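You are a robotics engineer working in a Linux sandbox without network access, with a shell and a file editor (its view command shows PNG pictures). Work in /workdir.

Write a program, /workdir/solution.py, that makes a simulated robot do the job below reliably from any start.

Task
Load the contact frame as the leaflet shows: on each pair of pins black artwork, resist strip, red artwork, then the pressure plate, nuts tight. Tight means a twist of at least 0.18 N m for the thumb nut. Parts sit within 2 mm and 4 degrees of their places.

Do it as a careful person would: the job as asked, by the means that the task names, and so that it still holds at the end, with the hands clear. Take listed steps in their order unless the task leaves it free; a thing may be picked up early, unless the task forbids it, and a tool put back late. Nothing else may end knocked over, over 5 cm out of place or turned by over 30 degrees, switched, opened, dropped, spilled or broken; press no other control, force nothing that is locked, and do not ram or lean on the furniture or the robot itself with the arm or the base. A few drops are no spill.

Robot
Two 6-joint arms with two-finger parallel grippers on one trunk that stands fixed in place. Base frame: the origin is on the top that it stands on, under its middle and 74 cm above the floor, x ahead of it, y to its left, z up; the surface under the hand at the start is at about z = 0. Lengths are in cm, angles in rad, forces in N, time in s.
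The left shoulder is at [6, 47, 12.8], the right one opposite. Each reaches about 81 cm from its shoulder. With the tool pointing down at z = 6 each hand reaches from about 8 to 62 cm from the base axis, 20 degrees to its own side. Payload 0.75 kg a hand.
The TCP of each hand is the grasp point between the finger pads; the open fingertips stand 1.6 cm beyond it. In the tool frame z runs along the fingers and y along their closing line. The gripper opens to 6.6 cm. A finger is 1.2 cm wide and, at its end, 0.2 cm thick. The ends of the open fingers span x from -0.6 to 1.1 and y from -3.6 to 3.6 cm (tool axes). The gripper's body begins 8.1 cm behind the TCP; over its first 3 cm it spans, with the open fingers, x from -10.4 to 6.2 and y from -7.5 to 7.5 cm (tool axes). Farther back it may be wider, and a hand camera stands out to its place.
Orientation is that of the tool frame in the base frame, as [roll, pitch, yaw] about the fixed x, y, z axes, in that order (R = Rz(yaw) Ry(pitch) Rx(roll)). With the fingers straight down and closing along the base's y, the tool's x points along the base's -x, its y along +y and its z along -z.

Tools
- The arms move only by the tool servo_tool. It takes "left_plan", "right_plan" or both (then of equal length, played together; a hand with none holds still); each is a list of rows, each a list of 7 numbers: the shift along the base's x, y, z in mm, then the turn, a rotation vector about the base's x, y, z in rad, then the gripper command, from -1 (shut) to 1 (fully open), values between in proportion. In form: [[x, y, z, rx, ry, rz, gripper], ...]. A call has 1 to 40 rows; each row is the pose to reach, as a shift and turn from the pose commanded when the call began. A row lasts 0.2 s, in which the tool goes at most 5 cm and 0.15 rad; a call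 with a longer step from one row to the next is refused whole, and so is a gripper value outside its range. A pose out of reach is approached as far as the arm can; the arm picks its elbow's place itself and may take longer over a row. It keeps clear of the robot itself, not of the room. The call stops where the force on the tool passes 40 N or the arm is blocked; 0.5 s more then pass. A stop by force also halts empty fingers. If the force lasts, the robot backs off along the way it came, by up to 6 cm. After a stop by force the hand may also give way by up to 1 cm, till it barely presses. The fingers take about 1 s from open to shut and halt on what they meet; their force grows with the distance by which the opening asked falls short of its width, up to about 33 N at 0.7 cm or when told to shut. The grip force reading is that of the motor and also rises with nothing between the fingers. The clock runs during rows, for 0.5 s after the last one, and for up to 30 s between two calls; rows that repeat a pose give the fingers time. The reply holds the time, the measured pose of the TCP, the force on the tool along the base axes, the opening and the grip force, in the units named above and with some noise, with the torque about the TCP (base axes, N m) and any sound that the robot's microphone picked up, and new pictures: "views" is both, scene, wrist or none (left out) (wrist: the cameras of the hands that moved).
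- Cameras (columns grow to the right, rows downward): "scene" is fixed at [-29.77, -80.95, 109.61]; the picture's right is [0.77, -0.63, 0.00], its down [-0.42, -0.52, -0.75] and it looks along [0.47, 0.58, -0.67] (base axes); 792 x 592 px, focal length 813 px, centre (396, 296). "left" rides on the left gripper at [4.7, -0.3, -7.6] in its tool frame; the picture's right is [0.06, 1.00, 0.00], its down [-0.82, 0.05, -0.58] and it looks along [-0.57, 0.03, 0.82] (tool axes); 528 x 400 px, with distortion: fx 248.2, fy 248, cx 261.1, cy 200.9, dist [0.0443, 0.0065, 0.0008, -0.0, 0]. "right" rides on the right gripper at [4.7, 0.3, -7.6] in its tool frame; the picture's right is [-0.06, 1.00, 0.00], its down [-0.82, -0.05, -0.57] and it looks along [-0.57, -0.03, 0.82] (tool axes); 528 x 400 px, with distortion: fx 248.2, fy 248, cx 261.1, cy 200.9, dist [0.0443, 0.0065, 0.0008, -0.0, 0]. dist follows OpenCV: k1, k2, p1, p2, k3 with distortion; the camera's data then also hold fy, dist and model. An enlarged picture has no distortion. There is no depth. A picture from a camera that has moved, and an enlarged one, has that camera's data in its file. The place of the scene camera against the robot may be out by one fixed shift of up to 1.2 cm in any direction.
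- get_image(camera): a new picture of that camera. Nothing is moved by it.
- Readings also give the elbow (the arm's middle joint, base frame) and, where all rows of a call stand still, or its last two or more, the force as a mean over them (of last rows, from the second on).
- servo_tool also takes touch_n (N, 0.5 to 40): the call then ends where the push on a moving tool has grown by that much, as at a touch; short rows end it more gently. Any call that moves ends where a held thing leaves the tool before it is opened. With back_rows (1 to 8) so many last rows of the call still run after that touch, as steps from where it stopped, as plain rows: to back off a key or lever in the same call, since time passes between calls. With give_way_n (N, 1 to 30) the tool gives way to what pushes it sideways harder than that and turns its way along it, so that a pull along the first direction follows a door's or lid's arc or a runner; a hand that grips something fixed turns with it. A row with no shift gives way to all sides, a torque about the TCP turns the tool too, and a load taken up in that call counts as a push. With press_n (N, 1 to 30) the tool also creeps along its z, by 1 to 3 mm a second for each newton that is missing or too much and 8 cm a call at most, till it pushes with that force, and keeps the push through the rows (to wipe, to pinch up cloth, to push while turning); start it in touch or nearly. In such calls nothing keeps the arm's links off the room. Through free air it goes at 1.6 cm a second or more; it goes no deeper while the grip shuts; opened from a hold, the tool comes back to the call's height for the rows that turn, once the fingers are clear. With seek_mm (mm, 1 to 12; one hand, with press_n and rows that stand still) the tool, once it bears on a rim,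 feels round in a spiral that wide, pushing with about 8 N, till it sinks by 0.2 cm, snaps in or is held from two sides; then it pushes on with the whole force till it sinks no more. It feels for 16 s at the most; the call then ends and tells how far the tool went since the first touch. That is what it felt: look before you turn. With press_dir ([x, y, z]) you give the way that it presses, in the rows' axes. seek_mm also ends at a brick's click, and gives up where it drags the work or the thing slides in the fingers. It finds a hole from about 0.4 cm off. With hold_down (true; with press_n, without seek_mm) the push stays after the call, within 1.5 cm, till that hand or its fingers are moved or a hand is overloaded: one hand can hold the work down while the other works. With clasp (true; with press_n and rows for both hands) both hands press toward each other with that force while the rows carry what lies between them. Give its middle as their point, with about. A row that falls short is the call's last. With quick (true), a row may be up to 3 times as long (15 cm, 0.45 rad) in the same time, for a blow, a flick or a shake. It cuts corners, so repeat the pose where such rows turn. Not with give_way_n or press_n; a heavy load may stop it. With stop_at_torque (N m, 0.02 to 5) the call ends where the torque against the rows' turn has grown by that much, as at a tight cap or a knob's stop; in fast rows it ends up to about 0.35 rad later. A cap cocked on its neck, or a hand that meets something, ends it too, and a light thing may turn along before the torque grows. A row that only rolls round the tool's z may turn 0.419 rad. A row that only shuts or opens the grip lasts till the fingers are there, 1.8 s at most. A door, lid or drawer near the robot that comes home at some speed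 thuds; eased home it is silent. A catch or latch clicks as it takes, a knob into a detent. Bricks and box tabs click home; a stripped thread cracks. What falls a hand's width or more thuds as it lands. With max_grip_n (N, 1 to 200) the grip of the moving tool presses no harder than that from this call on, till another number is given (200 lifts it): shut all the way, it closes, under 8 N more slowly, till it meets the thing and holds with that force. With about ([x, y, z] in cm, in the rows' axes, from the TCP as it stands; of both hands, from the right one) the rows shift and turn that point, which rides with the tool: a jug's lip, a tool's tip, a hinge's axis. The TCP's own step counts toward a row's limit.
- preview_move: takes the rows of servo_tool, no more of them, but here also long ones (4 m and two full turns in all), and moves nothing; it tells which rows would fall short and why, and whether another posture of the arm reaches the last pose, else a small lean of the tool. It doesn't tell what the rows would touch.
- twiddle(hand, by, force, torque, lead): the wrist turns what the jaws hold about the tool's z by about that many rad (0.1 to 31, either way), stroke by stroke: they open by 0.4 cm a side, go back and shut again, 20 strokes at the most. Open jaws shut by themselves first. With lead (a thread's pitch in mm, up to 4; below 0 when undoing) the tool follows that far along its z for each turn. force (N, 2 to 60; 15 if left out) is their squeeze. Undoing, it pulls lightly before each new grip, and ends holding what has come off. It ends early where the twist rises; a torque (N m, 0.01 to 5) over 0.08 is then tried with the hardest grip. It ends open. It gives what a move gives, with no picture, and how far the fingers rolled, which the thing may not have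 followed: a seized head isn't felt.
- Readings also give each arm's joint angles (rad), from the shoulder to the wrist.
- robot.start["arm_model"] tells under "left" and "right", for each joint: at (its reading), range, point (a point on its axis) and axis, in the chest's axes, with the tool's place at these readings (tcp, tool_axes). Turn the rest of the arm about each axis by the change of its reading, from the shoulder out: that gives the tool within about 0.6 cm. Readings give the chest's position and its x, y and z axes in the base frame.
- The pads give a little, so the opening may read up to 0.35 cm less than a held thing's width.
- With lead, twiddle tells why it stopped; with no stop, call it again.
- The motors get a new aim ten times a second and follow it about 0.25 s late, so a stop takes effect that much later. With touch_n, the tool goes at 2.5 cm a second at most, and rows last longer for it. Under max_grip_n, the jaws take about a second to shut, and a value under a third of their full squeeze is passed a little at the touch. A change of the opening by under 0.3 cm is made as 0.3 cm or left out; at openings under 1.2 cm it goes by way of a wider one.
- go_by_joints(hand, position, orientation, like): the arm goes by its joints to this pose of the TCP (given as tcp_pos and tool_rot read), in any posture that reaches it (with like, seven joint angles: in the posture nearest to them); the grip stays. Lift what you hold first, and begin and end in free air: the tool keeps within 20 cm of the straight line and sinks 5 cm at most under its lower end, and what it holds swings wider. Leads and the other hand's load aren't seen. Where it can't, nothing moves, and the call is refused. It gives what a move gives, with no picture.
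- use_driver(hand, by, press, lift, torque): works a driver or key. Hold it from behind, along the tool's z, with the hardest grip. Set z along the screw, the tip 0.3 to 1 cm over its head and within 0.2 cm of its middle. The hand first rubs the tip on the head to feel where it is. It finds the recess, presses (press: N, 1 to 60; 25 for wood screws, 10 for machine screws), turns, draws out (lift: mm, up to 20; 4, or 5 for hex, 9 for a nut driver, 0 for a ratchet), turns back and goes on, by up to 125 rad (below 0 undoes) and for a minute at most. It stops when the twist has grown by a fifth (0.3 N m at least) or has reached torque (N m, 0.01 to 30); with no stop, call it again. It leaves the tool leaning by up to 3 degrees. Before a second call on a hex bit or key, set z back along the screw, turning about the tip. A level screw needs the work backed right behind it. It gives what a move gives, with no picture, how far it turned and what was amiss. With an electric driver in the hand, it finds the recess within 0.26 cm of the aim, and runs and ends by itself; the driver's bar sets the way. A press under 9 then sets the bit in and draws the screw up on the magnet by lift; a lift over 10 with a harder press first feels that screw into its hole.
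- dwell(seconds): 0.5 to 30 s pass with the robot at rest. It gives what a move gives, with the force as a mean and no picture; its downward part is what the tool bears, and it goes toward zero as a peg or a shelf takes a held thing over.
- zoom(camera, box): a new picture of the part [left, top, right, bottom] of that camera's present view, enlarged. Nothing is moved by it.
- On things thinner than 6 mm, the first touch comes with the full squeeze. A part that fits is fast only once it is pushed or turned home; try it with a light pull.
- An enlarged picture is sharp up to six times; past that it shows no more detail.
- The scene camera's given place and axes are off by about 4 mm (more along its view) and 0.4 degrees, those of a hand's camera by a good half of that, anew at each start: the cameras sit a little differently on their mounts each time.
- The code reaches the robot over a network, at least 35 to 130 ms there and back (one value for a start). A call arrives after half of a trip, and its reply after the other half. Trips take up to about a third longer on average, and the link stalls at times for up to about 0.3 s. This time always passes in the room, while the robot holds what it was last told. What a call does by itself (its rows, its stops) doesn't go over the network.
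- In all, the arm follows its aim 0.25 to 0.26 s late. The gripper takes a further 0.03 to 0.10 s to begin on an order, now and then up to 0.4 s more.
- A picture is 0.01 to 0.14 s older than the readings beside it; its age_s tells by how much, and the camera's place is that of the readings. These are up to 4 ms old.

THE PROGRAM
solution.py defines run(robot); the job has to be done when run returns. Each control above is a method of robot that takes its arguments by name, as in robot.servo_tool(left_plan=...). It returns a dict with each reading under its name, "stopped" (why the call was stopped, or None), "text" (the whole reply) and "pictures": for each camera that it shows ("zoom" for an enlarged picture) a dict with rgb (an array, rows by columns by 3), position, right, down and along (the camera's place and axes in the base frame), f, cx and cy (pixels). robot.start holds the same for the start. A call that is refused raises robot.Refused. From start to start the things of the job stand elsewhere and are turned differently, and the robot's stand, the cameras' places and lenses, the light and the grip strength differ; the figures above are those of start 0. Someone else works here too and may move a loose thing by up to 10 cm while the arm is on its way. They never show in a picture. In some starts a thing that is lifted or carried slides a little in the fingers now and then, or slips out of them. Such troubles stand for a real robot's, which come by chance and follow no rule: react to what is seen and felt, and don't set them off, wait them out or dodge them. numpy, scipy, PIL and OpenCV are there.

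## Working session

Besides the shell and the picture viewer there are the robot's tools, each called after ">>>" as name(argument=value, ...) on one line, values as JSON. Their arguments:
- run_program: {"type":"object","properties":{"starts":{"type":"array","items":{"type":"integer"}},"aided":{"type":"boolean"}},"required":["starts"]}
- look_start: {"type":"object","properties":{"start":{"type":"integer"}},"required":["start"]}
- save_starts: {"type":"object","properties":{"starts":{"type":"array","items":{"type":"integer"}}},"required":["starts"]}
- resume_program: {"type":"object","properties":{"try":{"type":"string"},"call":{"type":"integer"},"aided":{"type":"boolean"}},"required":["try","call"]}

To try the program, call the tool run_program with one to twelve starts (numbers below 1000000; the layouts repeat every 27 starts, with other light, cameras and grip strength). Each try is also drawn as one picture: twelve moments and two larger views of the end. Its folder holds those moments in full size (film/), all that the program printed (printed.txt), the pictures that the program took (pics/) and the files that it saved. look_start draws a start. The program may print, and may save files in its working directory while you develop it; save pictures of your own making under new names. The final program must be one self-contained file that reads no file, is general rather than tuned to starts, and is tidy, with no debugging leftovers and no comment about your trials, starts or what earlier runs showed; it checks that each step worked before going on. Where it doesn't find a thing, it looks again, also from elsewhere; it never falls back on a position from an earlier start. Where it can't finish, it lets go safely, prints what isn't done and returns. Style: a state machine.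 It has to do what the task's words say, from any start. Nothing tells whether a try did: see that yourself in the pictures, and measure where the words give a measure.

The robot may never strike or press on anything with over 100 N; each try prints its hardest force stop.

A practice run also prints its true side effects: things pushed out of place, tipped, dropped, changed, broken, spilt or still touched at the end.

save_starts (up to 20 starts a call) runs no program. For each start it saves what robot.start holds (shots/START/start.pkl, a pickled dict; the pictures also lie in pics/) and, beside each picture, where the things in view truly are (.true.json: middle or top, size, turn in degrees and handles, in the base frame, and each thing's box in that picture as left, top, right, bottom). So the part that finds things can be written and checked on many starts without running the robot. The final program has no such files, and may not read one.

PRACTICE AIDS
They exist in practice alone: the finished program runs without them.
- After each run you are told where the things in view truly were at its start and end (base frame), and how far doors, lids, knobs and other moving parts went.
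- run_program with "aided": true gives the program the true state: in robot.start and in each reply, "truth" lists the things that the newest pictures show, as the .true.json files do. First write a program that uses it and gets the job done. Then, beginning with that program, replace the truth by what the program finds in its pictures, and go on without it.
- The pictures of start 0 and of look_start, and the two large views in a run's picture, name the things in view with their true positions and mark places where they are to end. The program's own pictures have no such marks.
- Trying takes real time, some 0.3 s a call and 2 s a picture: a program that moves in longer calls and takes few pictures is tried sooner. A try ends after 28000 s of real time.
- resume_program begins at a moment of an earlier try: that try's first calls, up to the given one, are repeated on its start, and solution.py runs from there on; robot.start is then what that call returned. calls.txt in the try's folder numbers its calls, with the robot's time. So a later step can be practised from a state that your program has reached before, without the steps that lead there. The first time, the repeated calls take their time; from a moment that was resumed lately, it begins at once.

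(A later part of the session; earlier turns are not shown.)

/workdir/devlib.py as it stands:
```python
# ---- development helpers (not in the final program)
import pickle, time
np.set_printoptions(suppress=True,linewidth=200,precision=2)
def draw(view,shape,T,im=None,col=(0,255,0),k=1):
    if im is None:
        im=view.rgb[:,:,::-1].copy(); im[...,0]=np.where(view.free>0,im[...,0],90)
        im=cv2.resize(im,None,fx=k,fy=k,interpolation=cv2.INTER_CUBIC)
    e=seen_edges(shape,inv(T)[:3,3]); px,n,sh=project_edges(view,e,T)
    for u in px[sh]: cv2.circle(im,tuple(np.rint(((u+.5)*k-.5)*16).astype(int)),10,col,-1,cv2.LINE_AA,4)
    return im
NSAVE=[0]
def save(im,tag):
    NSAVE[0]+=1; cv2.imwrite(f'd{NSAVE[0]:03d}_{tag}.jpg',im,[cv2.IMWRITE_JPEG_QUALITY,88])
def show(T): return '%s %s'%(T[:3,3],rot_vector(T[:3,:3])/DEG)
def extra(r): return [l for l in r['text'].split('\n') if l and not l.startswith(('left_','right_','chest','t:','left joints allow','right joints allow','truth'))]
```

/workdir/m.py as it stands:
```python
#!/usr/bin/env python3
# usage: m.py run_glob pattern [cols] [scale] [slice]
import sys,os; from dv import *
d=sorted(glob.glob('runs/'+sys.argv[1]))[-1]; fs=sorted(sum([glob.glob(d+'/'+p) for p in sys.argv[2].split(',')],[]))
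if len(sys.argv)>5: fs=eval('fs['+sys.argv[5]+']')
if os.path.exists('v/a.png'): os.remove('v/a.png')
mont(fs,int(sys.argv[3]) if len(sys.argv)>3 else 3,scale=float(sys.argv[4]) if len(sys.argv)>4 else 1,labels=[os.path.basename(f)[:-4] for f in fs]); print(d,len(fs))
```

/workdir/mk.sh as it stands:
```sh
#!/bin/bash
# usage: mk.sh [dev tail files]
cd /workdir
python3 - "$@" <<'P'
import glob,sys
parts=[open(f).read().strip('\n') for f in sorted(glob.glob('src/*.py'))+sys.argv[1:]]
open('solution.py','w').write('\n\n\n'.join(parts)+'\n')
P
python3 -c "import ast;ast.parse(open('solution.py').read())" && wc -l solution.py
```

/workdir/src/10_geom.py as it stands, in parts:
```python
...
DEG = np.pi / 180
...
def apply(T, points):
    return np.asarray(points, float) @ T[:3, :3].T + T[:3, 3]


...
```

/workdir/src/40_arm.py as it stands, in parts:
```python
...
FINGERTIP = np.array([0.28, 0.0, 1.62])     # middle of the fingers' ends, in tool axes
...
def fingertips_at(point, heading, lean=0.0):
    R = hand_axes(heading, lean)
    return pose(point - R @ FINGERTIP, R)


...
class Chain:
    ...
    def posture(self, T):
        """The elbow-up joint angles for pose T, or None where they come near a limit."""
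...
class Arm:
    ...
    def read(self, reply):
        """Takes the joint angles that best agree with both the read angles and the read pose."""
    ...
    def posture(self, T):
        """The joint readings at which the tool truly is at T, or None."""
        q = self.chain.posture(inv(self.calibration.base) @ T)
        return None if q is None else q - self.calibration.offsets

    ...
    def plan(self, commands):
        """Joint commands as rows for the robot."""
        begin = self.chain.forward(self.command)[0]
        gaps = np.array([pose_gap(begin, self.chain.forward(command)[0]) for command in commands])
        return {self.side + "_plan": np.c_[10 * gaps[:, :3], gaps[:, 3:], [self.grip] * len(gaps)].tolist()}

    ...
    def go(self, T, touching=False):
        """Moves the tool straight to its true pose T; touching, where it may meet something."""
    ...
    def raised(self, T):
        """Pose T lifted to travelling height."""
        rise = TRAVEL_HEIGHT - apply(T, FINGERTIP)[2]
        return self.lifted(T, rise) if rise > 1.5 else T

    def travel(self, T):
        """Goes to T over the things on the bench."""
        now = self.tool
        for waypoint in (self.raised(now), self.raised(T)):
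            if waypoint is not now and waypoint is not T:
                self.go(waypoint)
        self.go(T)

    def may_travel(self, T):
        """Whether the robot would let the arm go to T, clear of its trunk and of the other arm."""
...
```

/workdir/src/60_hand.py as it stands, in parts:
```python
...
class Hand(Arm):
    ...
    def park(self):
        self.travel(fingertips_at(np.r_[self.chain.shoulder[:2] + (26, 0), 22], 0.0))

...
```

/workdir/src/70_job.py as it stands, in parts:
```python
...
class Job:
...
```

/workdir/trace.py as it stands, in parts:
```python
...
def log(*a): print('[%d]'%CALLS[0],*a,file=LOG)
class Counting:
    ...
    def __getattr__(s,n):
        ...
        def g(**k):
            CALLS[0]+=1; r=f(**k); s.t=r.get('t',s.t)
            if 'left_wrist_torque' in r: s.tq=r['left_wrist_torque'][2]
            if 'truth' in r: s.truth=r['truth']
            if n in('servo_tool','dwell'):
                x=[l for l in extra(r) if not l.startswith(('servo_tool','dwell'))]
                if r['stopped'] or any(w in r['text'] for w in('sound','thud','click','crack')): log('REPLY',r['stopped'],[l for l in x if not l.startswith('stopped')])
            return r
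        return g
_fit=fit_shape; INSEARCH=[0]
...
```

```bash
cd /workdir && grep -E "FRAME|FREE|PRESS|STEP|nut at" runs/044_start8/log.txt | cut -c1-200
```

```text
[3] FIND_FRAME t=1200 left  
[96] FRAME [30.52 18.88  0.  ] [0.  0.  0.4]
[101]    sight nut at [30.44 28.77  4.08]
[105]    sight nut at [30.43 28.79  4.06]
[112] FREE -0.26 q6 2.400 tq -0.00 Fz -0.5 z 4.63 nut (159.0, [30.8, 29.1, 4.8]) plate (-90.0, [30.8, 19.2, 4.9]) [-0.04, 0.02, 0.01, 0.03, 0.02]
[119] FREE -0.52 q6 2.138 tq -0.02 Fz -1.3 z 4.65 nut (159.0, [30.8, 29.1, 4.8]) plate (-90.0, [30.8, 19.2, 4.9]) [0.05, 0.03, 0.05, 0.04, 0.06]
[126] FREE -0.78 q6 1.876 tq 0.04 Fz 0.3 z 4.69 nut (159.0, [30.8, 29.1, 4.8]) plate (-90.0, [30.8, 19.2, 4.9]) [0.05, 0.06, 0.03, 0.04, 0.06]
[133] FREE -0.52 q6 2.129 tq -0.05 Fz -0.1 z 4.72 nut (159.0, [30.8, 29.1, 4.8]) plate (-90.0, [30.8, 19.2, 4.9]) [-0.01, 0.0, -0.01, -0.04, -0.05]
[140] FREE -0.26 q6 2.388 tq -0.01 Fz -2.7 z 4.75 nut (159.0, [30.8, 29.1, 4.8]) plate (-90.0, [30.8, 19.2, 4.9]) [-0.01, -0.05, -0.02, -0.07, -0.03]
[147] FREE 0 q6 2.648 tq -0.01 Fz 0.6 z 4.79 nut (159.0, [30.8, 29.1, 4.8]) plate (-90.0, [30.8, 19.2, 4.9]) [-0.07, -0.08, -0.05, -0.02, -0.03]
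[156] PRESS q6 2.646 tq -0.01 Fz 9.4 z 4.58 nut (159.0, [30.8, 29.1, 4.8]) plate (-90.0, [30.8, 19.2, 4.9]) 32.5
[161] STEP 1 lag 0.009 q6 2.395 tq -0.01 Fz 11.2 z 4.58 nut (145.0, [30.8, 29.1, 4.8]) plate (-90.0, [30.8, 19.2, 4.9]) [0.03, 0.02, 0.0]
[166] STEP 2 lag 0.005 q6 2.131 tq -0.00 Fz 8.4 z 4.55 nut (130.0, [30.8, 29.1, 4.8]) plate (-90.0, [30.8, 19.2, 4.9]) [0.01, -0.01, 0.0]
[171] STEP 3 lag 0.007 q6 1.873 tq -0.03 Fz 15.8 z 4.55 nut (115.0, [30.8, 29.1, 4.8]) plate (-90.0, [30.8, 19.2, 4.9]) [0.0, -0.01, -0.03]
[176] STEP 4 lag 0.007 q6 1.613 tq 0.04 Fz 10.7 z 4.53 nut (100.0, [30.8, 29.1, 4.8]) plate (-90.0, [30.8, 19.2, 4.9]) [-0.02, 0.01, 0.02]
[181] STEP 5 lag 0.005 q6 1.351 tq -0.01 Fz 14.3 z 4.52 nut (85.0, [30.8, 29.1, 4.8]) plate (-90.0, [30.8, 19.2, 4.9]) [-0.01, 0.0, -0.03]
[186] STEP 6 lag 0.014 q6 1.100 tq 0.06 Fz 14.2 z 4.49 nut (70.0, [30.8, 29.1, 4.8]) plate (-90.0, [30.8, 19.2, 4.9]) [-0.01, 0.0, 0.01]
[191] STEP 7 lag 0.010 q6 0.836 tq 0.03 Fz 12.1 z 4.47 nut (55.0, [30.8, 29.1, 4.8]) plate (-90.0, [30.8, 19.2, 4.9]) [-0.01, -0.01, -0.01]
[196] STEP 8 lag 0.008 q6 0.574 tq 0.09 Fz 10.2 z 4.47 nut (40.0, [30.8, 29.1, 4.8]) plate (-90.0, [30.8, 19.2, 4.9]) [-0.05, -0.04, -0.03]
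[201] STEP 9 lag 0.013 q6 0.319 tq 0.14 Fz 8.9 z 4.46 nut (25.0, [30.8, 29.1, 4.8]) plate (-90.0, [30.8, 19.2, 4.9]) [0.0, 0.05, 0.08]
[206] STEP 10 lag 0.013 q6 0.059 tq 0.12 Fz 5.1 z 4.44 nut (10.0, [30.8, 29.1, 4.8]) plate (-90.0, [30.8, 19.2, 4.9]) [-0.04, 0.04, 0.04]
[211] STEP 11 lag 0.031 q6 -0.183 tq 0.34 Fz 4.2 z 4.42 nut (0.0, [30.8, 29.1, 4.8]) plate (-90.0, [30.8, 19.2, 4.9]) [0.24, 0.15, 0.13]
[216] STEP 12 lag 0.015 q6 -0.459 tq 0.25 Fz 10.5 z 4.40 nut (-4.0, [30.8, 29.1, 4.8]) plate (-90.0, [30.8, 19.2, 4.9]) [0.15, 0.13, 0.15]
[221] STEP 13 lag 0.031 q6 -0.703 tq 0.38 Fz 9.9 z 4.39 nut (-5.0, [30.8, 29.1, 4.8]) plate (-90.0, [30.8, 19.2, 4.9]) [0.25, 0.25, 0.19]
[226] STEP 14 lag 0.018 q6 -0.976 tq 0.23 Fz 11.0 z 4.33 nut (-6.0, [30.8, 29.1, 4.8]) plate (-90.0, [30.8, 19.2, 4.9]) [0.05, 0.0, 0.02]
```

```bash
cd /workdir && sed -n 462,484p runs/043_start1/log.txt | cut -c1-170; echo; awk '/^\[5[0-9][0-9]\]|^\[6/' runs/043_start5/log.txt | grep -v "fit d" | tail -75 | cut -c1-170
```

```text
[860]    set_fingers (0, 200) -> 2.44 tips[30.54 28.39  4.53]
[861]    roll -2.65 0.12 False q6 -2.65 tq 0.02 open 2.41 [30.49 28.67  4.48]
[862]    set_fingers (4.0,) -> 4.03 tips[30.71 28.64  4.48]
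[867]    fit d148 Nut s0.96 v1.00 d11 [-0.08 -0.01 -0.09] [-0.11  0.    0.  ]
[867]    sight nut at [30.4  28.66  4.04]
[868]    settle miss 0.04 0.06
[869]    set_fingers (0, 200) -> 2.44 tips[30.53 28.41  4.45]
[870] REPLY stopped in row 21 (left hand): the torque grew by the amount asked; the commanded pose is now the measured one []
[870]    roll -2.65 0.12 True q6 0.20 tq -0.18 open 2.41 [30.31 28.7   4.44]
[871]    set_fingers (4.0,) -> 4.03 tips[30.09 28.78  4.44]
[875]    fit d149 Nut s0.97 v1.00 d11 [ 0.09 -0.03 -0.01] [-0.08 -0.02  0.  ]
[875]    sight nut at [30.4  28.67  4.03]
[877]    settle miss 0.04 0.03
[878]    set_fingers (0, 200) -> 2.48 tips[30.5  28.44  4.39]
[879]    roll 1.05 0.22 False q6 1.08 tq 0.23 open 2.18 [29.58 28.26  4.3 ]
[880]    set_fingers (4.0,) -> 3.96 tips[30.08 28.52  4.3 ]
[884]    fit d150 Nut s0.14 v0.80 d10 [-0.27  0.16 -0.14] [-0.08 -0.    0.  ]
[884]    sight RAISED the thumb nut is not seen at [29.6 28.3  4. ]
[884] RECOVER t=1146 left  
[884] TROUBLE the thumb nut is not seen at [29.6 28.3  4. ]
[886] SCREW t=1149 left  
[887]    first_allowed left n23 k0 cost0.0 tips[30.4 18.1 15. ] head-60 lean15
[891]    fit d151 Frame s0.80 v0.80 d25 [-0.04  0.   -0.07] [0.   0.2  0.21]

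[60]    first_allowed left n14 k1 cost0.5 tips[47.6 18.3 22.2] head120 lean15
[64]    things black artwork(39.6,39.6,1.40|87)
[64]    things red artwork(47.5,39.2,1.40|87)
[64]    things pressure plate(45.1,16.5,0.00|5)
[65]    first_allowed left n30 k0 cost0.2 tips[29.6 18.  22.2] head0 lean15
[68]    things resist strip(26.6,-2.9,1.40|77)
[69]    first_allowed left n3 k0 cost2.7 tips[39.3  6.8 16.7] head-60 lean-25
[504]    settle miss 0.04 0.29
[507]    settle miss 0.03 0.07
[508]    set_fingers (0, 200.0) -> 1.56 tips[45.14 16.54  1.52]
[513] PLACE t=506 left ('pressure plate', (0, 0, 3.1999999999999997)) 
[514]    first_allowed left n2 k0 cost0.1 tips[29.8 18.4  4.8] head-0 lean13
[522]    settle miss 0.06 0.07
[523]    dip 0.70 mark[[0.01, 10.13, 5.08], [-0.01, -9.87, 4.74]]
[524]    dip 0.31 mark[[-0.0, 10.14, 4.73], [-0.02, -9.85, 4.24]]
[529]    set_fingers (2.5999999999999996,) -> 2.59 tips[29.77 18.53  5.31]
[530] CHECK t=528 left ('pressure plate', (0, 0, 3.1999999999999997)) 
[532] FIND_PART t=529 left ('thumb nut', (0, -10.0, 4.0)) 
[532] PICK t=529 left ('thumb nut', (0, -10.0, 4.0)) thumb nut(17.7,16.8,0.00|-12)
[533]    first_allowed left n57 k0 cost0.0 tips[17.6 16.9  0.4] head-72 lean0
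[537]    sight nut at [17.51 16.71 -0.1 ]
[541]    sight nut at [17.52 16.7  -0.04]
[542]    settle miss 0.04 0.05
[543]    settle miss 0.09 0.06
[544]    set_fingers (0, 20.0) -> 2.47 tips[17.49 16.75  0.31]
[550] PLACE t=543 left ('thumb nut', (0, -10.0, 4.0)) 
[551]    first_allowed left n23 k0 cost0.0 tips[30.   8.5  4.9] head-60 lean1
[561]    settle miss 0.05 0.00
[562]    dip 1.00 mark[[-0.04, -10.01, 4.77]]
[564]    set_fingers (3.75,) -> 3.77 tips[29.9   8.57  5.15]
[565] CHECK t=556 left ('thumb nut', (0, -10.0, 4.0)) 
[568]    sight nut at [29.95  8.45  4.62]
[568] FIND_PART t=557 left ('thumb nut', (0, 10.0, 4.0)) 
[568] PICK t=557 left ('thumb nut', (0, 10.0, 4.0)) thumb nut(18.0,-9.3,0.00|-2)
[569]    first_allowed left n46 k0 cost0.9 tips[18.  -9.2  0.4] head-77 lean0
[573]    sight nut at [17.97 -9.27 -0.12]
[574] RECOVER t=563 left ('thumb nut', (0, 10.0, 4.0)) thumb nut(18.0,-9.2,0.00|-3)
[574] TROUBLE the left hand stopped: out of reach
[576] RECOVER t=566 left ('thumb nut', (0, 10.0, 4.0)) thumb nut(18.0,-9.2,0.00|-3)
[576] TROUBLE the left hand stopped: out of reach
[578] RECOVER t=568 left ('thumb nut', (0, 10.0, 4.0)) thumb nut(18.0,-9.2,0.00|-3)
[578] TROUBLE the left hand stopped: out of reach
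[580] RECOVER t=570 left ('thumb nut', (0, 10.0, 4.0)) thumb nut(18.0,-9.2,0.00|-3)
[580] TROUBLE the left hand stopped: out of reach
[582] RECOVER t=572 left ('thumb nut', (0, 10.0, 4.0)) thumb nut(18.0,-9.2,0.00|-3)
[582] TROUBLE the left hand stopped: out of reach
[583] FIND_PART t=574 left ('thumb nut', (0, 10.0, 4.0)) 
[584]    first_allowed left n6 k0 cost1.6 tips[17.5 -1.3 20.7] head-90 lean-5
[588]    things thumb nut(18.0,-9.3,0.00|3)
[588] PICK t=579 left ('thumb nut', (0, 10.0, 4.0)) thumb nut(18.0,-9.3,0.00|3)
[590]    first_allowed left n45 k1 cost0.9 tips[18.  -9.2  0.4] head-87 lean0
[591] RECOVER t=582 left ('thumb nut', (0, 10.0, 4.0)) thumb nut(18.0,-9.3,0.00|3)
[591] TROUBLE the left hand stopped: out of reach
[592] FIND_PART t=583 left ('thumb nut', (0, 10.0, 4.0)) 
[593]    first_allowed left n6 k0 cost1.6 tips[17.5 -1.3 20.7] head-90 lean-5
[596]    things thumb nut(18.0,-9.2,0.00|-4)
[596] PICK t=587 left ('thumb nut', (0, 10.0, 4.0)) thumb nut(18.0,-9.2,0.00|-4)
[597]    first_allowed left n47 k0 cost0.8 tips[18.  -9.1  0.4] head-79 lean0
[598] RECOVER t=590 left ('thumb nut', (0, 10.0, 4.0)) thumb nut(18.0,-9.2,0.00|-4)
[598] TROUBLE the left hand stopped: out of reach
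[599] FIND_PART t=591 left ('thumb nut', (0, 10.0, 4.0)) 
[600]    first_allowed left n6 k0 cost1.6 tips[17.6 -1.3 20.7] head-90 lean-5
[603]    things thumb nut(18.0,-9.2,0.00|-4)
[603] PICK t=594 left ('thumb nut', (0, 10.0, 4.0)) thumb nut(18.0,-9.2,0.00|-4)
[605]    first_allowed left n47 k1 cost0.9 tips[18.  -9.2  0.4] head-94 lean0
[606] RECOVER t=597 left ('thumb nut', (0, 10.0, 4.0)) thumb nut(18.0,-9.2,0.00|-4)
[606] TROUBLE the left hand stopped: out of reach
[607] FIND_PART t=599 left ('thumb nut', (0, 10.0, 4.0)) 
[608]    first_allowed left n6 k0 cost1.6 tips[17.5 -1.3 20.7] head-90 lean-5
[611]    things thumb nut(18.0,-9.2,0.00|3)
[611] PICK t=602 left ('thumb nut', (0, 10.0, 4.0)) thumb nut(18.0,-9.2,0.00|3)
[612]    first_allowed left n46 k0 cost0.9 tips[18.  -9.1  0.4] head-72 lean0
[613] GIVE_UP t=605 left ('thumb nut', (0, 10.0, 4.0)) thumb nut(18.0,-9.2,0.00|3)
[613] LEAVE t=605 left ('thumb nut', (0, 10.0, 4.0)) thumb nut(18.0,-9.2,0.00|3)
```

```bash
cd /workdir && sed -n '100,152p;186,210p;328,395p' runs/043_start8/log.txt | grep -v "fit d" | cut -c1-170
```

```text
[198]    dip 0.95 mark[[-5.63, 5.11, 1.75]]
[200]    set_fingers (2.0,) -> 1.95 tips[25.11 23.76  3.02]
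[201] CHECK t=211 left ('register pin', (-5.6, 5.0, 1.2)) 
[204] FIND_PART t=212 left ('register pin', (5.6, 5.0, 1.2)) 
[204] PICK t=212 left ('register pin', (5.6, 5.0, 1.2)) register pin(18.3,38.7,0.40|59)
[205]    first_allowed left n65 k0 cost1.3 tips[18.3 38.7  2. ] head59 lean12
[215]    settle miss 0.13 0.03
[216]    settle RAISED the left hand stopped: out of reach
[216] RECOVER t=223 left ('register pin', (5.6, 5.0, 1.2)) register pin(18.2,38.8,0.40|53)
[216] TROUBLE the left hand stopped: out of reach
[218] FIND_PART t=226 left ('register pin', (5.6, 5.0, 1.2)) 
[219]    first_allowed left n31 k0 cost0.0 tips[18.1 38.6 22.3] head-30 lean15
[223]    things pin holder(15.1,33.7,0.00|59)
[223]    things pin holder(15.1,33.7,0.00|59) register pin(16.2,35.4,0.40|59) register pin(18.2,38.8,0.40|59)
[223] PICK t=232 left ('register pin', (5.6, 5.0, 1.2)) register pin(16.2,35.4,0.40|59)
[224]    first_allowed left n66 k0 cost1.3 tips[16.2 35.4  2. ] head-46 lean12
[228]    sight RAISED the register pin is not seen at [16.2 35.4  0.4]
[228] RECOVER t=236 left ('register pin', (5.6, 5.0, 1.2)) register pin(16.2,35.4,0.40|59)
[228] TROUBLE the register pin is not seen at [16.2 35.4  0.4]
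[229] FIND_PART t=237 left ('register pin', (5.6, 5.0, 1.2)) 
[230]    first_allowed left n31 k0 cost0.0 tips[16.  35.3 22.3] head-60 lean15
[233] PICK t=240 left ('register pin', (5.6, 5.0, 1.2)) register pin(18.2,38.8,0.40|59)
[235]    first_allowed left n64 k1 cost1.3 tips[18.2 38.8  2. ] head-31 lean12
[244]    settle miss 0.03 0.06
[247]    settle miss 0.09 0.03
[248]    set_fingers (0, 200.0) -> 0.68 tips[18.34 38.66  2.1 ]
[254] PLACE t=254 left ('register pin', (5.6, 5.0, 1.2)) 
[255]    first_allowed left n23 k0 cost0.3 tips[36.4 23.7  3. ] head-44 lean12
[264]    settle miss 0.06 0.09
[265]    dip 0.91 mark[[5.61, 5.06, 1.81]]
[267]    set_fingers (2.0,) -> 1.98 tips[36.52 23.69  3.07]
[268] CHECK t=266 left ('register pin', (5.6, 5.0, 1.2)) 
[271] FIND_PART t=267 left ('black artwork', (0, -5.0, 2.4)) 
[271] PICK t=267 left ('black artwork', (0, -5.0, 2.4)) black artwork(15.7,32.3,1.40|65)
[272]    first_allowed left n12 k0 cost0.7 tips[16.6 34.1  1.1] head-115 lean20
[276]    sight RAISED the black artwork is not seen at [15.7 32.3  1.4]
[276] RECOVER t=272 left ('black artwork', (0, -5.0, 2.4)) black artwork(15.7,32.3,1.40|65)
[276] TROUBLE the black artwork is not seen at [15.7 32.3  1.4]
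[277] FIND_PART t=274 left ('black artwork', (0, -5.0, 2.4)) 
[278]    first_allowed left n31 k0 cost0.0 tips[15.6 32.2 23.3] head-60 lean15
[282]    first_allowed left n17 k0 cost0.3 tips[15.6 32.4 23.3] head-150 lean15
[379]    first_allowed right n38 k7 cost2.2 tips[39.3 -3.9  9.2] head-30 lean-8
[384]    first_allowed right n37 k1 cost1.2 tips[38.6 -3.6  8.9] head150 lean28
[388]    first_allowed right n36 k0 cost3.4 tips[41.8 -5.5  9.2] head150 lean-8
[393]    first_allowed right n35 k1 cost1.4 tips[38.7 -5.8  8.9] head-150 lean28
[402]    first_allowed right n6 None
[402] RECOVER t=382 right ('black artwork', (0, 5.0, 2.4)) black artwork(40.6,-4.7,1.40|90)
[402] TROUBLE the black artwork at [40.6 -4.7  1.4] cannot be reached
[403] FIND_PART t=384 right ('black artwork', (0, 5.0, 2.4)) 
[406]    first_allowed left n4 k0 cost2.7 tips[33.4  7.4 18.2] head-60 lean-25
[409]    things black artwork(40.6,-4.6,1.40|90)
[409] PICK t=398 left ('black artwork', (0, 5.0, 2.4)) black artwork(40.6,-4.6,1.40|90)
[410]    first_allowed left n5 k0 cost1.4 tips[40.6 -6.6  1.1] head90 lean20
[416]    settle miss 0.05 0.21
[422]    settle RAISED the left hand is held off [40.6 -5.9  2.5]
[422] RECOVER t=413 left ('black artwork', (0, 5.0, 2.4)) black artwork(40.6,-4.8,1.40|91)
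[422] TROUBLE the left hand is held off [40.6 -5.9  2.5]
[424] FIND_PART t=415 left ('black artwork', (0, 5.0, 2.4)) 
[425]    first_allowed left n4 k0 cost2.7 tips[33.4  7.4 18.2] head-60 lean-25
[646]    set_fingers (2.5999999999999996,) -> 2.57 tips[30.91 18.85  4.21]
[647] CHECK t=624 left ('pressure plate', (0, 0, 3.1999999999999997)) 
[649] FIND_PART t=625 left ('thumb nut', (0, -10.0, 4.0)) 
[649] PICK t=625 left ('thumb nut', (0, -10.0, 4.0)) thumb nut(14.7,10.9,0.00|8)
[650]    first_allowed left n62 k0 cost0.0 tips[14.7 11.   0.4] head-82 lean0
[655]    sight nut at [14.63 10.99  0.02]
[656] RECOVER t=632 left ('thumb nut', (0, -10.0, 4.0)) thumb nut(14.6,11.0,0.00|7)
[656] TROUBLE the left hand stopped: out of reach
[657] FIND_PART t=633 left ('thumb nut', (0, -10.0, 4.0)) 
[660]    first_allowed left n30 k2 cost0.1 tips[14.5 10.9 21.9] head-60 lean15
[663]    things thumb nut(14.6,10.9,0.00|-4) thumb nut(40.6,-14.9,0.00|0)
[663] PICK t=637 left ('thumb nut', (0, -10.0, 4.0)) thumb nut(14.6,10.9,0.00|-4)
[664]    first_allowed left n63 k0 cost0.0 tips[14.6 11.   0.4] head-79 lean0
[668]    sight nut at [14.61 10.95 -0.06]
[669] RECOVER t=642 left ('thumb nut', (0, -10.0, 4.0)) thumb nut(14.6,11.0,0.00|-4)
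[669] TROUBLE the left hand stopped: out of reach
[671] FIND_PART t=644 left ('thumb nut', (0, -10.0, 4.0)) 
[674]    first_allowed left n30 k2 cost0.1 tips[14.5 10.9 21.9] head-60 lean15
[677]    things thumb nut(14.6,10.9,0.00|-3) thumb nut(40.6,-14.9,0.00|-4)
[677] PICK t=648 left ('thumb nut', (0, -10.0, 4.0)) thumb nut(14.6,10.9,0.00|-3)
[678]    first_allowed left n63 k0 cost0.0 tips[14.6 11.   0.4] head-78 lean0
[679] RECOVER t=650 left ('thumb nut', (0, -10.0, 4.0)) thumb nut(14.6,10.9,0.00|-3)
[679] TROUBLE the left hand stopped: out of reach
[680] FIND_PART t=652 left ('thumb nut', (0, -10.0, 4.0)) 
[683]    first_allowed left n30 k2 cost0.1 tips[14.5 10.8 21.9] head-60 lean15
[686]    things thumb nut(14.6,10.9,0.00|3) thumb nut(40.5,-14.9,0.00|-4)
[686] PICK t=655 left ('thumb nut', (0, -10.0, 4.0)) thumb nut(14.6,10.9,0.00|3)
[687]    first_allowed left n61 k0 cost0.0 tips[14.6 11.   0.4] head-87 lean0
[691]    sight nut at [14.65 10.96 -0.08]
[695]    sight nut at [14.66 10.93 -0.06]
[696]    settle RAISED the left hand stopped: out of reach
[696] RECOVER t=662 left ('thumb nut', (0, -10.0, 4.0)) thumb nut(14.7,11.0,0.00|3)
[696] TROUBLE the left hand stopped: out of reach
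[698] RECOVER t=664 left ('thumb nut', (0, -10.0, 4.0)) thumb nut(14.7,11.0,0.00|3)
[698] TROUBLE the left hand stopped: out of reach
[700] FIND_PART t=667 left ('thumb nut', (0, -10.0, 4.0)) 
[703]    first_allowed left n30 k2 cost0.1 tips[14.5 10.9 21.9] head-60 lean15
[704] RECOVER t=668 left ('thumb nut', (0, -10.0, 4.0)) 
[704] TROUBLE the left hand stopped: out of reach
[705] FIND_PART t=669 left ('thumb nut', (0, -10.0, 4.0)) 
[708]    first_allowed left n30 k2 cost0.1 tips[14.5 10.9 21.9] head-60 lean15
[711]    things thumb nut(14.6,10.9,0.00|-3) thumb nut(40.6,-14.9,0.00|-6)
[711] PICK t=673 left ('thumb nut', (0, -10.0, 4.0)) thumb nut(14.6,10.9,0.00|-3)
[712]    first_allowed left n63 k0 cost0.0 tips[14.6 11.   0.4] head-78 lean0
[716]    sight nut at [14.64 10.97 -0.03]
[717] RECOVER t=678 left ('thumb nut', (0, -10.0, 4.0)) thumb nut(14.6,11.0,0.00|-4)
[717] TROUBLE the left hand stopped: out of reach
[718] FIND_PART t=679 left ('thumb nut', (0, -10.0, 4.0)) 
[721]    first_allowed left n30 k2 cost0.1 tips[14.5 10.9 21.9] head-60 lean15
[724]    things thumb nut(14.7,11.0,0.00|-4) thumb nut(40.6,-14.9,0.00|-1)
[724] PICK t=683 left ('thumb nut', (0, -10.0, 4.0)) thumb nut(14.7,11.0,0.00|-4)
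[725]    first_allowed left n64 k0 cost0.0 tips[14.6 11.   0.4] head-79 lean0
[729]    sight nut at [14.65 10.98 -0.04]
[730] RECOVER t=687 left ('thumb nut', (0, -10.0, 4.0)) thumb nut(14.6,11.0,0.00|-4)
[730] TROUBLE the left hand stopped: out of reach
[731] FIND_PART t=689 left ('thumb nut', (0, -10.0, 4.0)) 
[734]    first_allowed left n30 k2 cost0.1 tips[14.5 10.9 21.9] head-60 lean15
[737]    things thumb nut(14.6,10.9,0.00|-3) thumb nut(40.6,-14.9,0.00|-0)
[737] PICK t=692 left ('thumb nut', (0, -10.0, 4.0)) thumb nut(14.6,10.9,0.00|-3)
[738]    first_allowed left n63 k0 cost0.0 tips[14.6 11.   0.4] head-78 lean0
```

```bash
cd /workdir && awk '/thumb nut/{f=1} f' runs/043_start14/log.txt | awk '/FIND_PART.*thumb nut/{f=1} f' | grep -v "fit d" | head -50 | cut -c1-170; sed -n 70,84p e7.py | cut -c1-250
```

```text
[528] FIND_PART t=544 left ('thumb nut', (0, -10.0, 4.0)) 
[528] PICK t=544 left ('thumb nut', (0, -10.0, 4.0)) thumb nut(6.5,11.0,0.00|4)
[558]    first_allowed left n68 None
[568]    first_allowed right n25 k8 cost1.3 tips[ 9.3  9.5 13.5] head-30 lean28
[596]    first_allowed right n24 None
[596] RECOVER t=560 right ('thumb nut', (0, -10.0, 4.0)) thumb nut(6.5,11.0,0.00|4)
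[596] TROUBLE the thumb nut is not seen at [ 6.5 11.   0. ]
[597] FIND_PART t=565 right ('thumb nut', (0, -10.0, 4.0)) 
[614]    first_allowed left n29 k15 cost1.6 tips[13.2 14.9 20.9] head-150 lean-5
[617]    things thumb nut(6.5,10.9,0.00|4)
[617] PICK t=578 left ('thumb nut', (0, -10.0, 4.0)) thumb nut(6.5,10.9,0.00|4)
[647]    first_allowed left n68 None
[673]    first_allowed right n25 k24 cost1.4 tips[ 9.4  9.4 13.5] head-30 lean28
[700]    first_allowed right n24 k22 cost1.2 tips[8.4 9.8 7.6] head-30 lean28
[701] RECOVER t=603 right ('thumb nut', (0, -10.0, 4.0)) thumb nut(6.5,10.9,0.00|4)
[701] TROUBLE the right hand stopped: out of reach
[702] FIND_PART t=604 right ('thumb nut', (0, -10.0, 4.0)) 
[719]    first_allowed left n29 k15 cost1.6 tips[13.2 14.8 20.9] head-150 lean-5
[722]    things thumb nut(6.6,10.9,0.00|-5)
[722] PICK t=617 left ('thumb nut', (0, -10.0, 4.0)) thumb nut(6.6,10.9,0.00|-5)
[752]    first_allowed left n68 None
[778]    first_allowed right n25 k24 cost1.4 tips[ 9.4  9.4 13.5] head-30 lean28
[805]    first_allowed right n24 k22 cost1.2 tips[8.4 9.8 7.5] head-30 lean28
[806] RECOVER t=642 right ('thumb nut', (0, -10.0, 4.0)) thumb nut(6.6,10.9,0.00|-5)
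[806] TROUBLE the right hand stopped: out of reach
[807] FIND_PART t=644 right ('thumb nut', (0, -10.0, 4.0)) 
[824]    first_allowed left n29 k15 cost1.6 tips[13.2 14.8 20.9] head-150 lean-5
[827]    things thumb nut(6.5,10.9,0.00|3)
[827] PICK t=657 left ('thumb nut', (0, -10.0, 4.0)) thumb nut(6.5,10.9,0.00|3)
[857]    first_allowed left n69 None
[879]    first_allowed right n21 k20 cost1.6 tips[ 9.3  9.4 13.4] head-30 lean28
[902]    first_allowed right n20 k18 cost1.2 tips[8.4 9.8 7.5] head-30 lean28
[903] RECOVER t=680 right ('thumb nut', (0, -10.0, 4.0)) thumb nut(6.5,10.9,0.00|3)
[903] TROUBLE the right hand stopped: out of reach
[904] FIND_PART t=682 right ('thumb nut', (0, -10.0, 4.0)) 
[921]    first_allowed left n29 k15 cost1.6 tips[13.2 14.9 20.9] head-150 lean-5
[924]    things thumb nut(6.5,11.0,0.00|3)
[924] PICK t=695 left ('thumb nut', (0, -10.0, 4.0)) thumb nut(6.5,11.0,0.00|3)
[954]    first_allowed left n69 None
[976]    first_allowed right n21 k20 cost1.5 tips[ 9.3  9.4 13.4] head-30 lean28
[999]    first_allowed right n20 k18 cost1.2 tips[8.4 9.8 7.5] head-30 lean28
[1000] RECOVER t=718 right ('thumb nut', (0, -10.0, 4.0)) thumb nut(6.5,11.0,0.00|3)
[1000] TROUBLE the right hand stopped: out of reach
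[1001] FIND_PART t=720 right ('thumb nut', (0, -10.0, 4.0)) 
[1018]    first_allowed left n29 k15 cost1.6 tips[13.2 14.9 20.9] head-150 lean-5
[1021]    things thumb nut(6.5,11.0,0.00|4)
[1021] PICK t=733 left ('thumb nut', (0, -10.0, 4.0)) thumb nut(6.5,11.0,0.00|4)
[1051]    first_allowed left n68 None
[1076]    first_allowed right n24 None
[1076] RECOVER t=744 right ('thumb nut', (0, -10.0, 4.0)) thumb nut(6.5,11.0,0.00|4)
    r=prev(fingertips_at(np.r_[30,10,5.],0)); print(r)
    r=prev(fingertips_at(np.r_[6,7,1.],-1.5)); print(r)
    for z in (0.5,10):
      for b in (90,45,0):
        o=[]
        for h in (0,90,180):
            ok=None
            for d in range(22,5,-1):
                T=fingertips_at(np.r_[d*np.cos(b*DEG),d*np.sin(b*DEG),z],(b+h)*DEG)
                if L.posture(T) is None: T=fingertips_at(np.r_[d*np.cos(b*DEG),d*np.sin(b*DEG),z],(b+h-20)*DEG)
                if 'body' in prev(T)['text']: break
                ok=d
            o.append(ok)
        print('trunk z',z,'bearing',b,o)
    C.frame.shape.filled=[0,1,2,3]
```

```bash
cd /workdir && python3 - <<'E'
s=open('trace.py').read()
s=s.replace("if r['stopped'] or any(w in r['text'] for w in('sound','thud','click','crack'))","if r['stopped'] or any(w in r['text'] for w in('sound','thud','click','crack','reach','short'))")
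s=s.replace("            return r\n        return g","            if n=='preview_move' and 'every row is in reach' not in r['text']: log('   preview',r['text'][:DBG.get('n',260)].replace('\\n',' | '))\n            return r\n        return g")
open('trace.py','w').write(s)
E
cat > x_t3.py <<'E'
def run(robot):
    R=Counting(robot); job=Job(R); h=job.main; job.helper.park(); h.park(); DBG['n']=900
    for p,hd,ln in (((14.6,11,2.5),-82,0),((18,-9.2,2.5),-85,0),((18.2,38.8,4),59,12),((6.5,11,2.5),-90,0),((6.5,11,2.5),90,0),((6.5,11,2.5),0,0),((6.5,11,2.5),-135,0),((6.5,11,2.5),135,0),((6.5,11,2.5),45,0),((6.5,11,2.5),45,28)):
        T=fingertips_at(np.array(p),hd*DEG,ln*DEG); ok=h.may_travel(T); log('POSE',p,hd,ln,ok,h.posture(T))
        if ok:
            try:
                h.travel(T); log('there',apply(h.tool,FINGERTIP)); h.go(h.raised(T))
            except Trouble as e: log('T',e,apply(h.tool,FINGERTIP))
            R.get_image(camera='scene')
            try: h.park()
            except Trouble as e: log('T2',e)
E
./mk.sh devlib.py trace.py x_t3.py
```

```text
1834 solution.py
```

>>> run_program(starts=[8], aided=true)

```text
start 8: the program ran to its end; ended at 25 s after 21 calls; force stops 0; side effects: none; picture: runs/045_start8/film.png
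truly, at the start (base frame, cm): register pin middle [18.6, 39.1, 2.1], turned 58.0 degrees; register pin middle [16.5, 35.7, 2.1], turned 58.0 degrees; register pin middle [14.4, 32.3, 2.1], turned 58.0 degrees; register pin middle [12.3, 28.9, 2.1], turned 58.0 degrees; bottom artwork middle [41.8, 41.5, 1.6], turned -1.0 degrees; resist strip middle [57.8, 41.3, 1.5], turned -1.0 degrees; top artwork middle [49.8, 41.4, 1.6], turned -1.0 degrees; bottom artwork middle [40.5, -4.5, 1.6], turned 0.0 degrees; resist strip middle [32.5, -4.5, 1.5], turned 0.0 degrees; top artwork middle [48.5, -4.5, 1.6], turned 0.0 degrees; pressure plate middle [48.1, 20.4, 1.7], turned -89.0 degrees; thumb nut middle [14.7, 11.4, 0.8], turned -53.0 degrees; thumb nut middle [40.5, -14.8, 0.8], turned -136.0 degrees; artwork rest middle [40.5, -4.5, 0.7], turned -90.0 degrees; contact frame base middle [31.0, 19.0, 2.7], turned -90.0 degrees; thick washer middle [30.5, -22.0, 1.8], turned 90.0 degrees
truly, at the end (base frame, cm): register pin middle [18.6, 39.1, 2.1], turned 58.0 degrees; register pin middle [16.5, 35.7, 2.1], turned 58.0 degrees; register pin middle [14.4, 32.3, 2.1], turned 58.0 degrees; register pin middle [12.3, 28.9, 2.1], turned 58.0 degrees; bottom artwork middle [41.8, 41.5, 1.6], turned -1.0 degrees; resist strip middle [57.8, 41.3, 1.5], turned -1.0 degrees; top artwork middle [49.8, 41.4, 1.6], turned -1.0 degrees; bottom artwork middle [40.5, -4.5, 1.6], turned 0.0 degrees; resist strip middle [32.5, -4.5, 1.5], turned 0.0 degrees; top artwork middle [48.5, -4.5, 1.6], turned 0.0 degrees; pressure plate middle [48.1, 20.4, 1.7], turned -89.0 degrees; thumb nut middle [14.7, 11.4, 0.8], turned -53.0 degrees; thumb nut middle [40.5, -14.8, 0.8], turned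 -136.0 degrees; spacer sleeve middle [30.5, -33.0, 1.6], turned 90.0 degrees; spacer sleeve middle [36.5, -33.0, 1.6], turned 90.0 degrees; spacer sleeve middle [24.5, -33.0, 1.6], turned 90.0 degrees
```

```bash
cd /workdir && cat runs/045_start8/log.txt | cut -c1-700; python3 m.py '045_start8' 'pics/000_scene.png' 1 1
```

```text
[3] POSE (14.6, 11, 2.5) -82 0 True [ 1.34  0.22  1.94 -0.    0.98 -0.09]
[5] there [14.78 11.23  2.51]
[9]    preview left hand would fall short: row 6, 7, 8, 9, 10, 11, 12 (row 6: the arm would meet the robot's body; short by 1.4 cm and 0.017 rad; no clear posture reaches the last pose from here; it does with the tool turned by [-0.209, 0.175, 0.0] rad about the base axes)
[9] POSE (18, -9.2, 2.5) -85 0 False [ 1.36  0.94  0.68 -0.    1.52 -0.12]
[10]    preview left hand would fall short: row 7, 8, 9, 10, 11, 12 (row 7: the arm would meet the robot's body; short by 0.4 cm and 0.0 rad; no clear posture reaches the last pose from here)
[10] POSE (18.2, 38.8, 4) 59 12 False [ 0.27 -0.52  2.68  0.23  1.05  1.18]
[11]    preview left hand would fall short: row 6, 7, 8, 9, 10, 11, 12 (row 6: the arm would meet the robot's body; short by 8.1 cm and 0.209 rad; no clear posture reaches the last pose from here; it does with the tool turned by [0.0, 0.524, -0.017] rad about the base axes)
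[11] POSE (6.5, 11, 2.5) -90 0 False [ 1.56  0.19  1.98 -0.    0.97 -0.01]
[11] POSE (6.5, 11, 2.5) 90 0 False None
[12]    preview left hand would fall short: row 6, 7, 8, 9, 10, 11, 12 (row 6: the arm would meet the robot's body; short by 7.7 cm and 0.0 rad; no clear posture reaches the last pose from here; it does with the tool turned by [-0.367, 0.367, 0.0] rad about the base axes)
[12] POSE (6.5, 11, 2.5) 0 0 False [1.55 0.18 1.99 0.   0.96 1.55]
[13]    preview left hand would fall short: row 6, 7, 8, 9, 10, 11, 12 (row 6: the arm would meet the robot's body; short by 8.4 cm and 0.332 rad; no clear posture reaches the last pose from here; it does with the tool turned by [-0.367, 0.367, -0.017] rad about the base axes)
[13] POSE (6.5, 11, 2.5) -135 0 False [ 1.56  0.19  1.98 -0.    0.97 -0.79]
[14]    preview left hand would fall short: row 5, 6, 7, 8, 9, 10, 11, 12 (row 5: joint 6 at its end (1 is at the shoulder); short by 2.1 cm and 1.169 rad; no clear posture reaches the last pose from here; it does with the tool turned by [-0.367, 0.367, -0.017] rad about the base axes)
[14] POSE (6.5, 11, 2.5) 135 0 False [ 1.56  0.18  2.   -0.    0.96 -2.36]
[15]    preview left hand would fall short: row 6, 7, 8, 9, 10, 11, 12 (row 6: the arm would meet the robot's body; short by 7.6 cm and 0.105 rad; no clear posture reaches the last pose from here; it does with the tool turned by [-0.367, 0.367, -0.017] rad about the base axes)
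[15] POSE (6.5, 11, 2.5) 45 0 False [1.55 0.18 2.   0.   0.96 2.34]
[16] POSE (6.5, 11, 2.5) 45 28 True [1.3  0.07 2.27 0.71 0.67 1.55]
[18] there [ 6.43 11.23  2.47]
runs/045_start8 1
```

View /workdir/v/a.png

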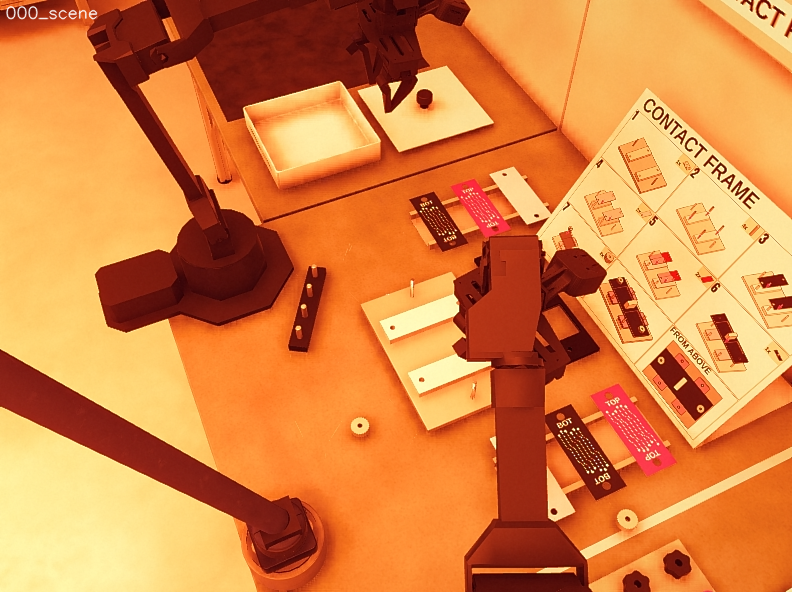

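```bash
cd /workdir && cat > x_t4.py <<'E'
import re
def run(robot):
    R=Counting(robot); job=Job(R); h=job.main; job.helper.park(); h.park(); DBG['n']=0; out=[]
    for centre,bearings in (((0,0),(90,70,50,30,10,-10,-30)),((6,47),(-85,-50,-15,20))):
      for b,dh,ln,z in product(bearings,(0,90,-90,180),(-35,0,20,35),(.4,9,22)):
        u=np.array([np.cos(b*DEG),np.sin(b*DEG),0]); P=[fingertips_at(np.r_[centre,z]+u*r,(b+180+dh)*DEG,ln*DEG) for r in np.linspace(28,4,33)]
        Q=[h.posture(T) for T in P]
        k0=next((k for k,q in enumerate(Q) if q is not None),None)
        if k0 is None: continue
        k1=next((k for k in range(k0,33) if Q[k] is None),33)
        rows=list(np.linspace(h.q,Q[k0],8)[1:])+Q[k0+1:k1]
        rows=[q+(h.command-h.q)*0 for q in rows]
        try: t=robot.preview_move(**h.plan(rows))['text']
        except robot.Refused as e: t=str(e)
        out.append((centre,b,dh,ln,z,k0,k1,np.array(rows),t))
    pickle.dump(out,open('keep.pkl','wb')); print(len(out),h.command-h.q)
E
./mk.sh devlib.py trace.py x_t4.py
```

```text
1839 solution.py
```

>>> run_program(starts=[8], aided=true)

```text
start 8: the program ran to its end; ended at 74 s after 459 calls; force stops 0; side effects: none; picture: runs/046_start8/film.png
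truly, at the start (base frame, cm): register pin middle [18.6, 39.1, 2.1], turned 58.0 degrees; register pin middle [16.5, 35.7, 2.1], turned 58.0 degrees; register pin middle [14.4, 32.3, 2.1], turned 58.0 degrees; register pin middle [12.3, 28.9, 2.1], turned 58.0 degrees; bottom artwork middle [41.8, 41.5, 1.6], turned -1.0 degrees; resist strip middle [57.8, 41.3, 1.5], turned -1.0 degrees; top artwork middle [49.8, 41.4, 1.6], turned -1.0 degrees; bottom artwork middle [40.5, -4.5, 1.6], turned 0.0 degrees; resist strip middle [32.5, -4.5, 1.5], turned 0.0 degrees; top artwork middle [48.5, -4.5, 1.6], turned 0.0 degrees; pressure plate middle [48.1, 20.4, 1.7], turned -89.0 degrees; thumb nut middle [14.7, 11.4, 0.8], turned -53.0 degrees; thumb nut middle [40.5, -14.8, 0.8], turned -136.0 degrees; artwork rest middle [40.5, -4.5, 0.7], turned -90.0 degrees; contact frame base middle [31.0, 19.0, 2.7], turned -90.0 degrees; thick washer middle [30.5, -22.0, 1.8], turned 90.0 degrees
truly, at the end (base frame, cm): register pin middle [18.6, 39.1, 2.1], turned 58.0 degrees; register pin middle [16.5, 35.7, 2.1], turned 58.0 degrees; register pin middle [14.4, 32.3, 2.1], turned 58.0 degrees; register pin middle [12.3, 28.9, 2.1], turned 58.0 degrees; bottom artwork middle [41.8, 41.5, 1.6], turned -1.0 degrees; resist strip middle [57.8, 41.3, 1.5], turned -1.0 degrees; top artwork middle [49.8, 41.4, 1.6], turned -1.0 degrees; bottom artwork middle [40.5, -4.5, 1.6], turned 0.0 degrees; resist strip middle [32.5, -4.5, 1.5], turned 0.0 degrees; top artwork middle [48.5, -4.5, 1.6], turned 0.0 degrees; pressure plate middle [48.1, 20.4, 1.7], turned -89.0 degrees; thumb nut middle [14.7, 11.4, 0.8], turned -53.0 degrees; thumb nut middle [40.5, -14.8, 0.8], turned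 -136.0 degrees; spacer sleeve middle [30.5, -33.0, 1.6], turned 90.0 degrees; spacer sleeve middle [36.5, -33.0, 1.6], turned 90.0 degrees; spacer sleeve middle [24.5, -33.0, 1.6], turned 90.0 degrees
457 [-0.01 -0.02  0.01  0.   -0.02 -0.01]
```

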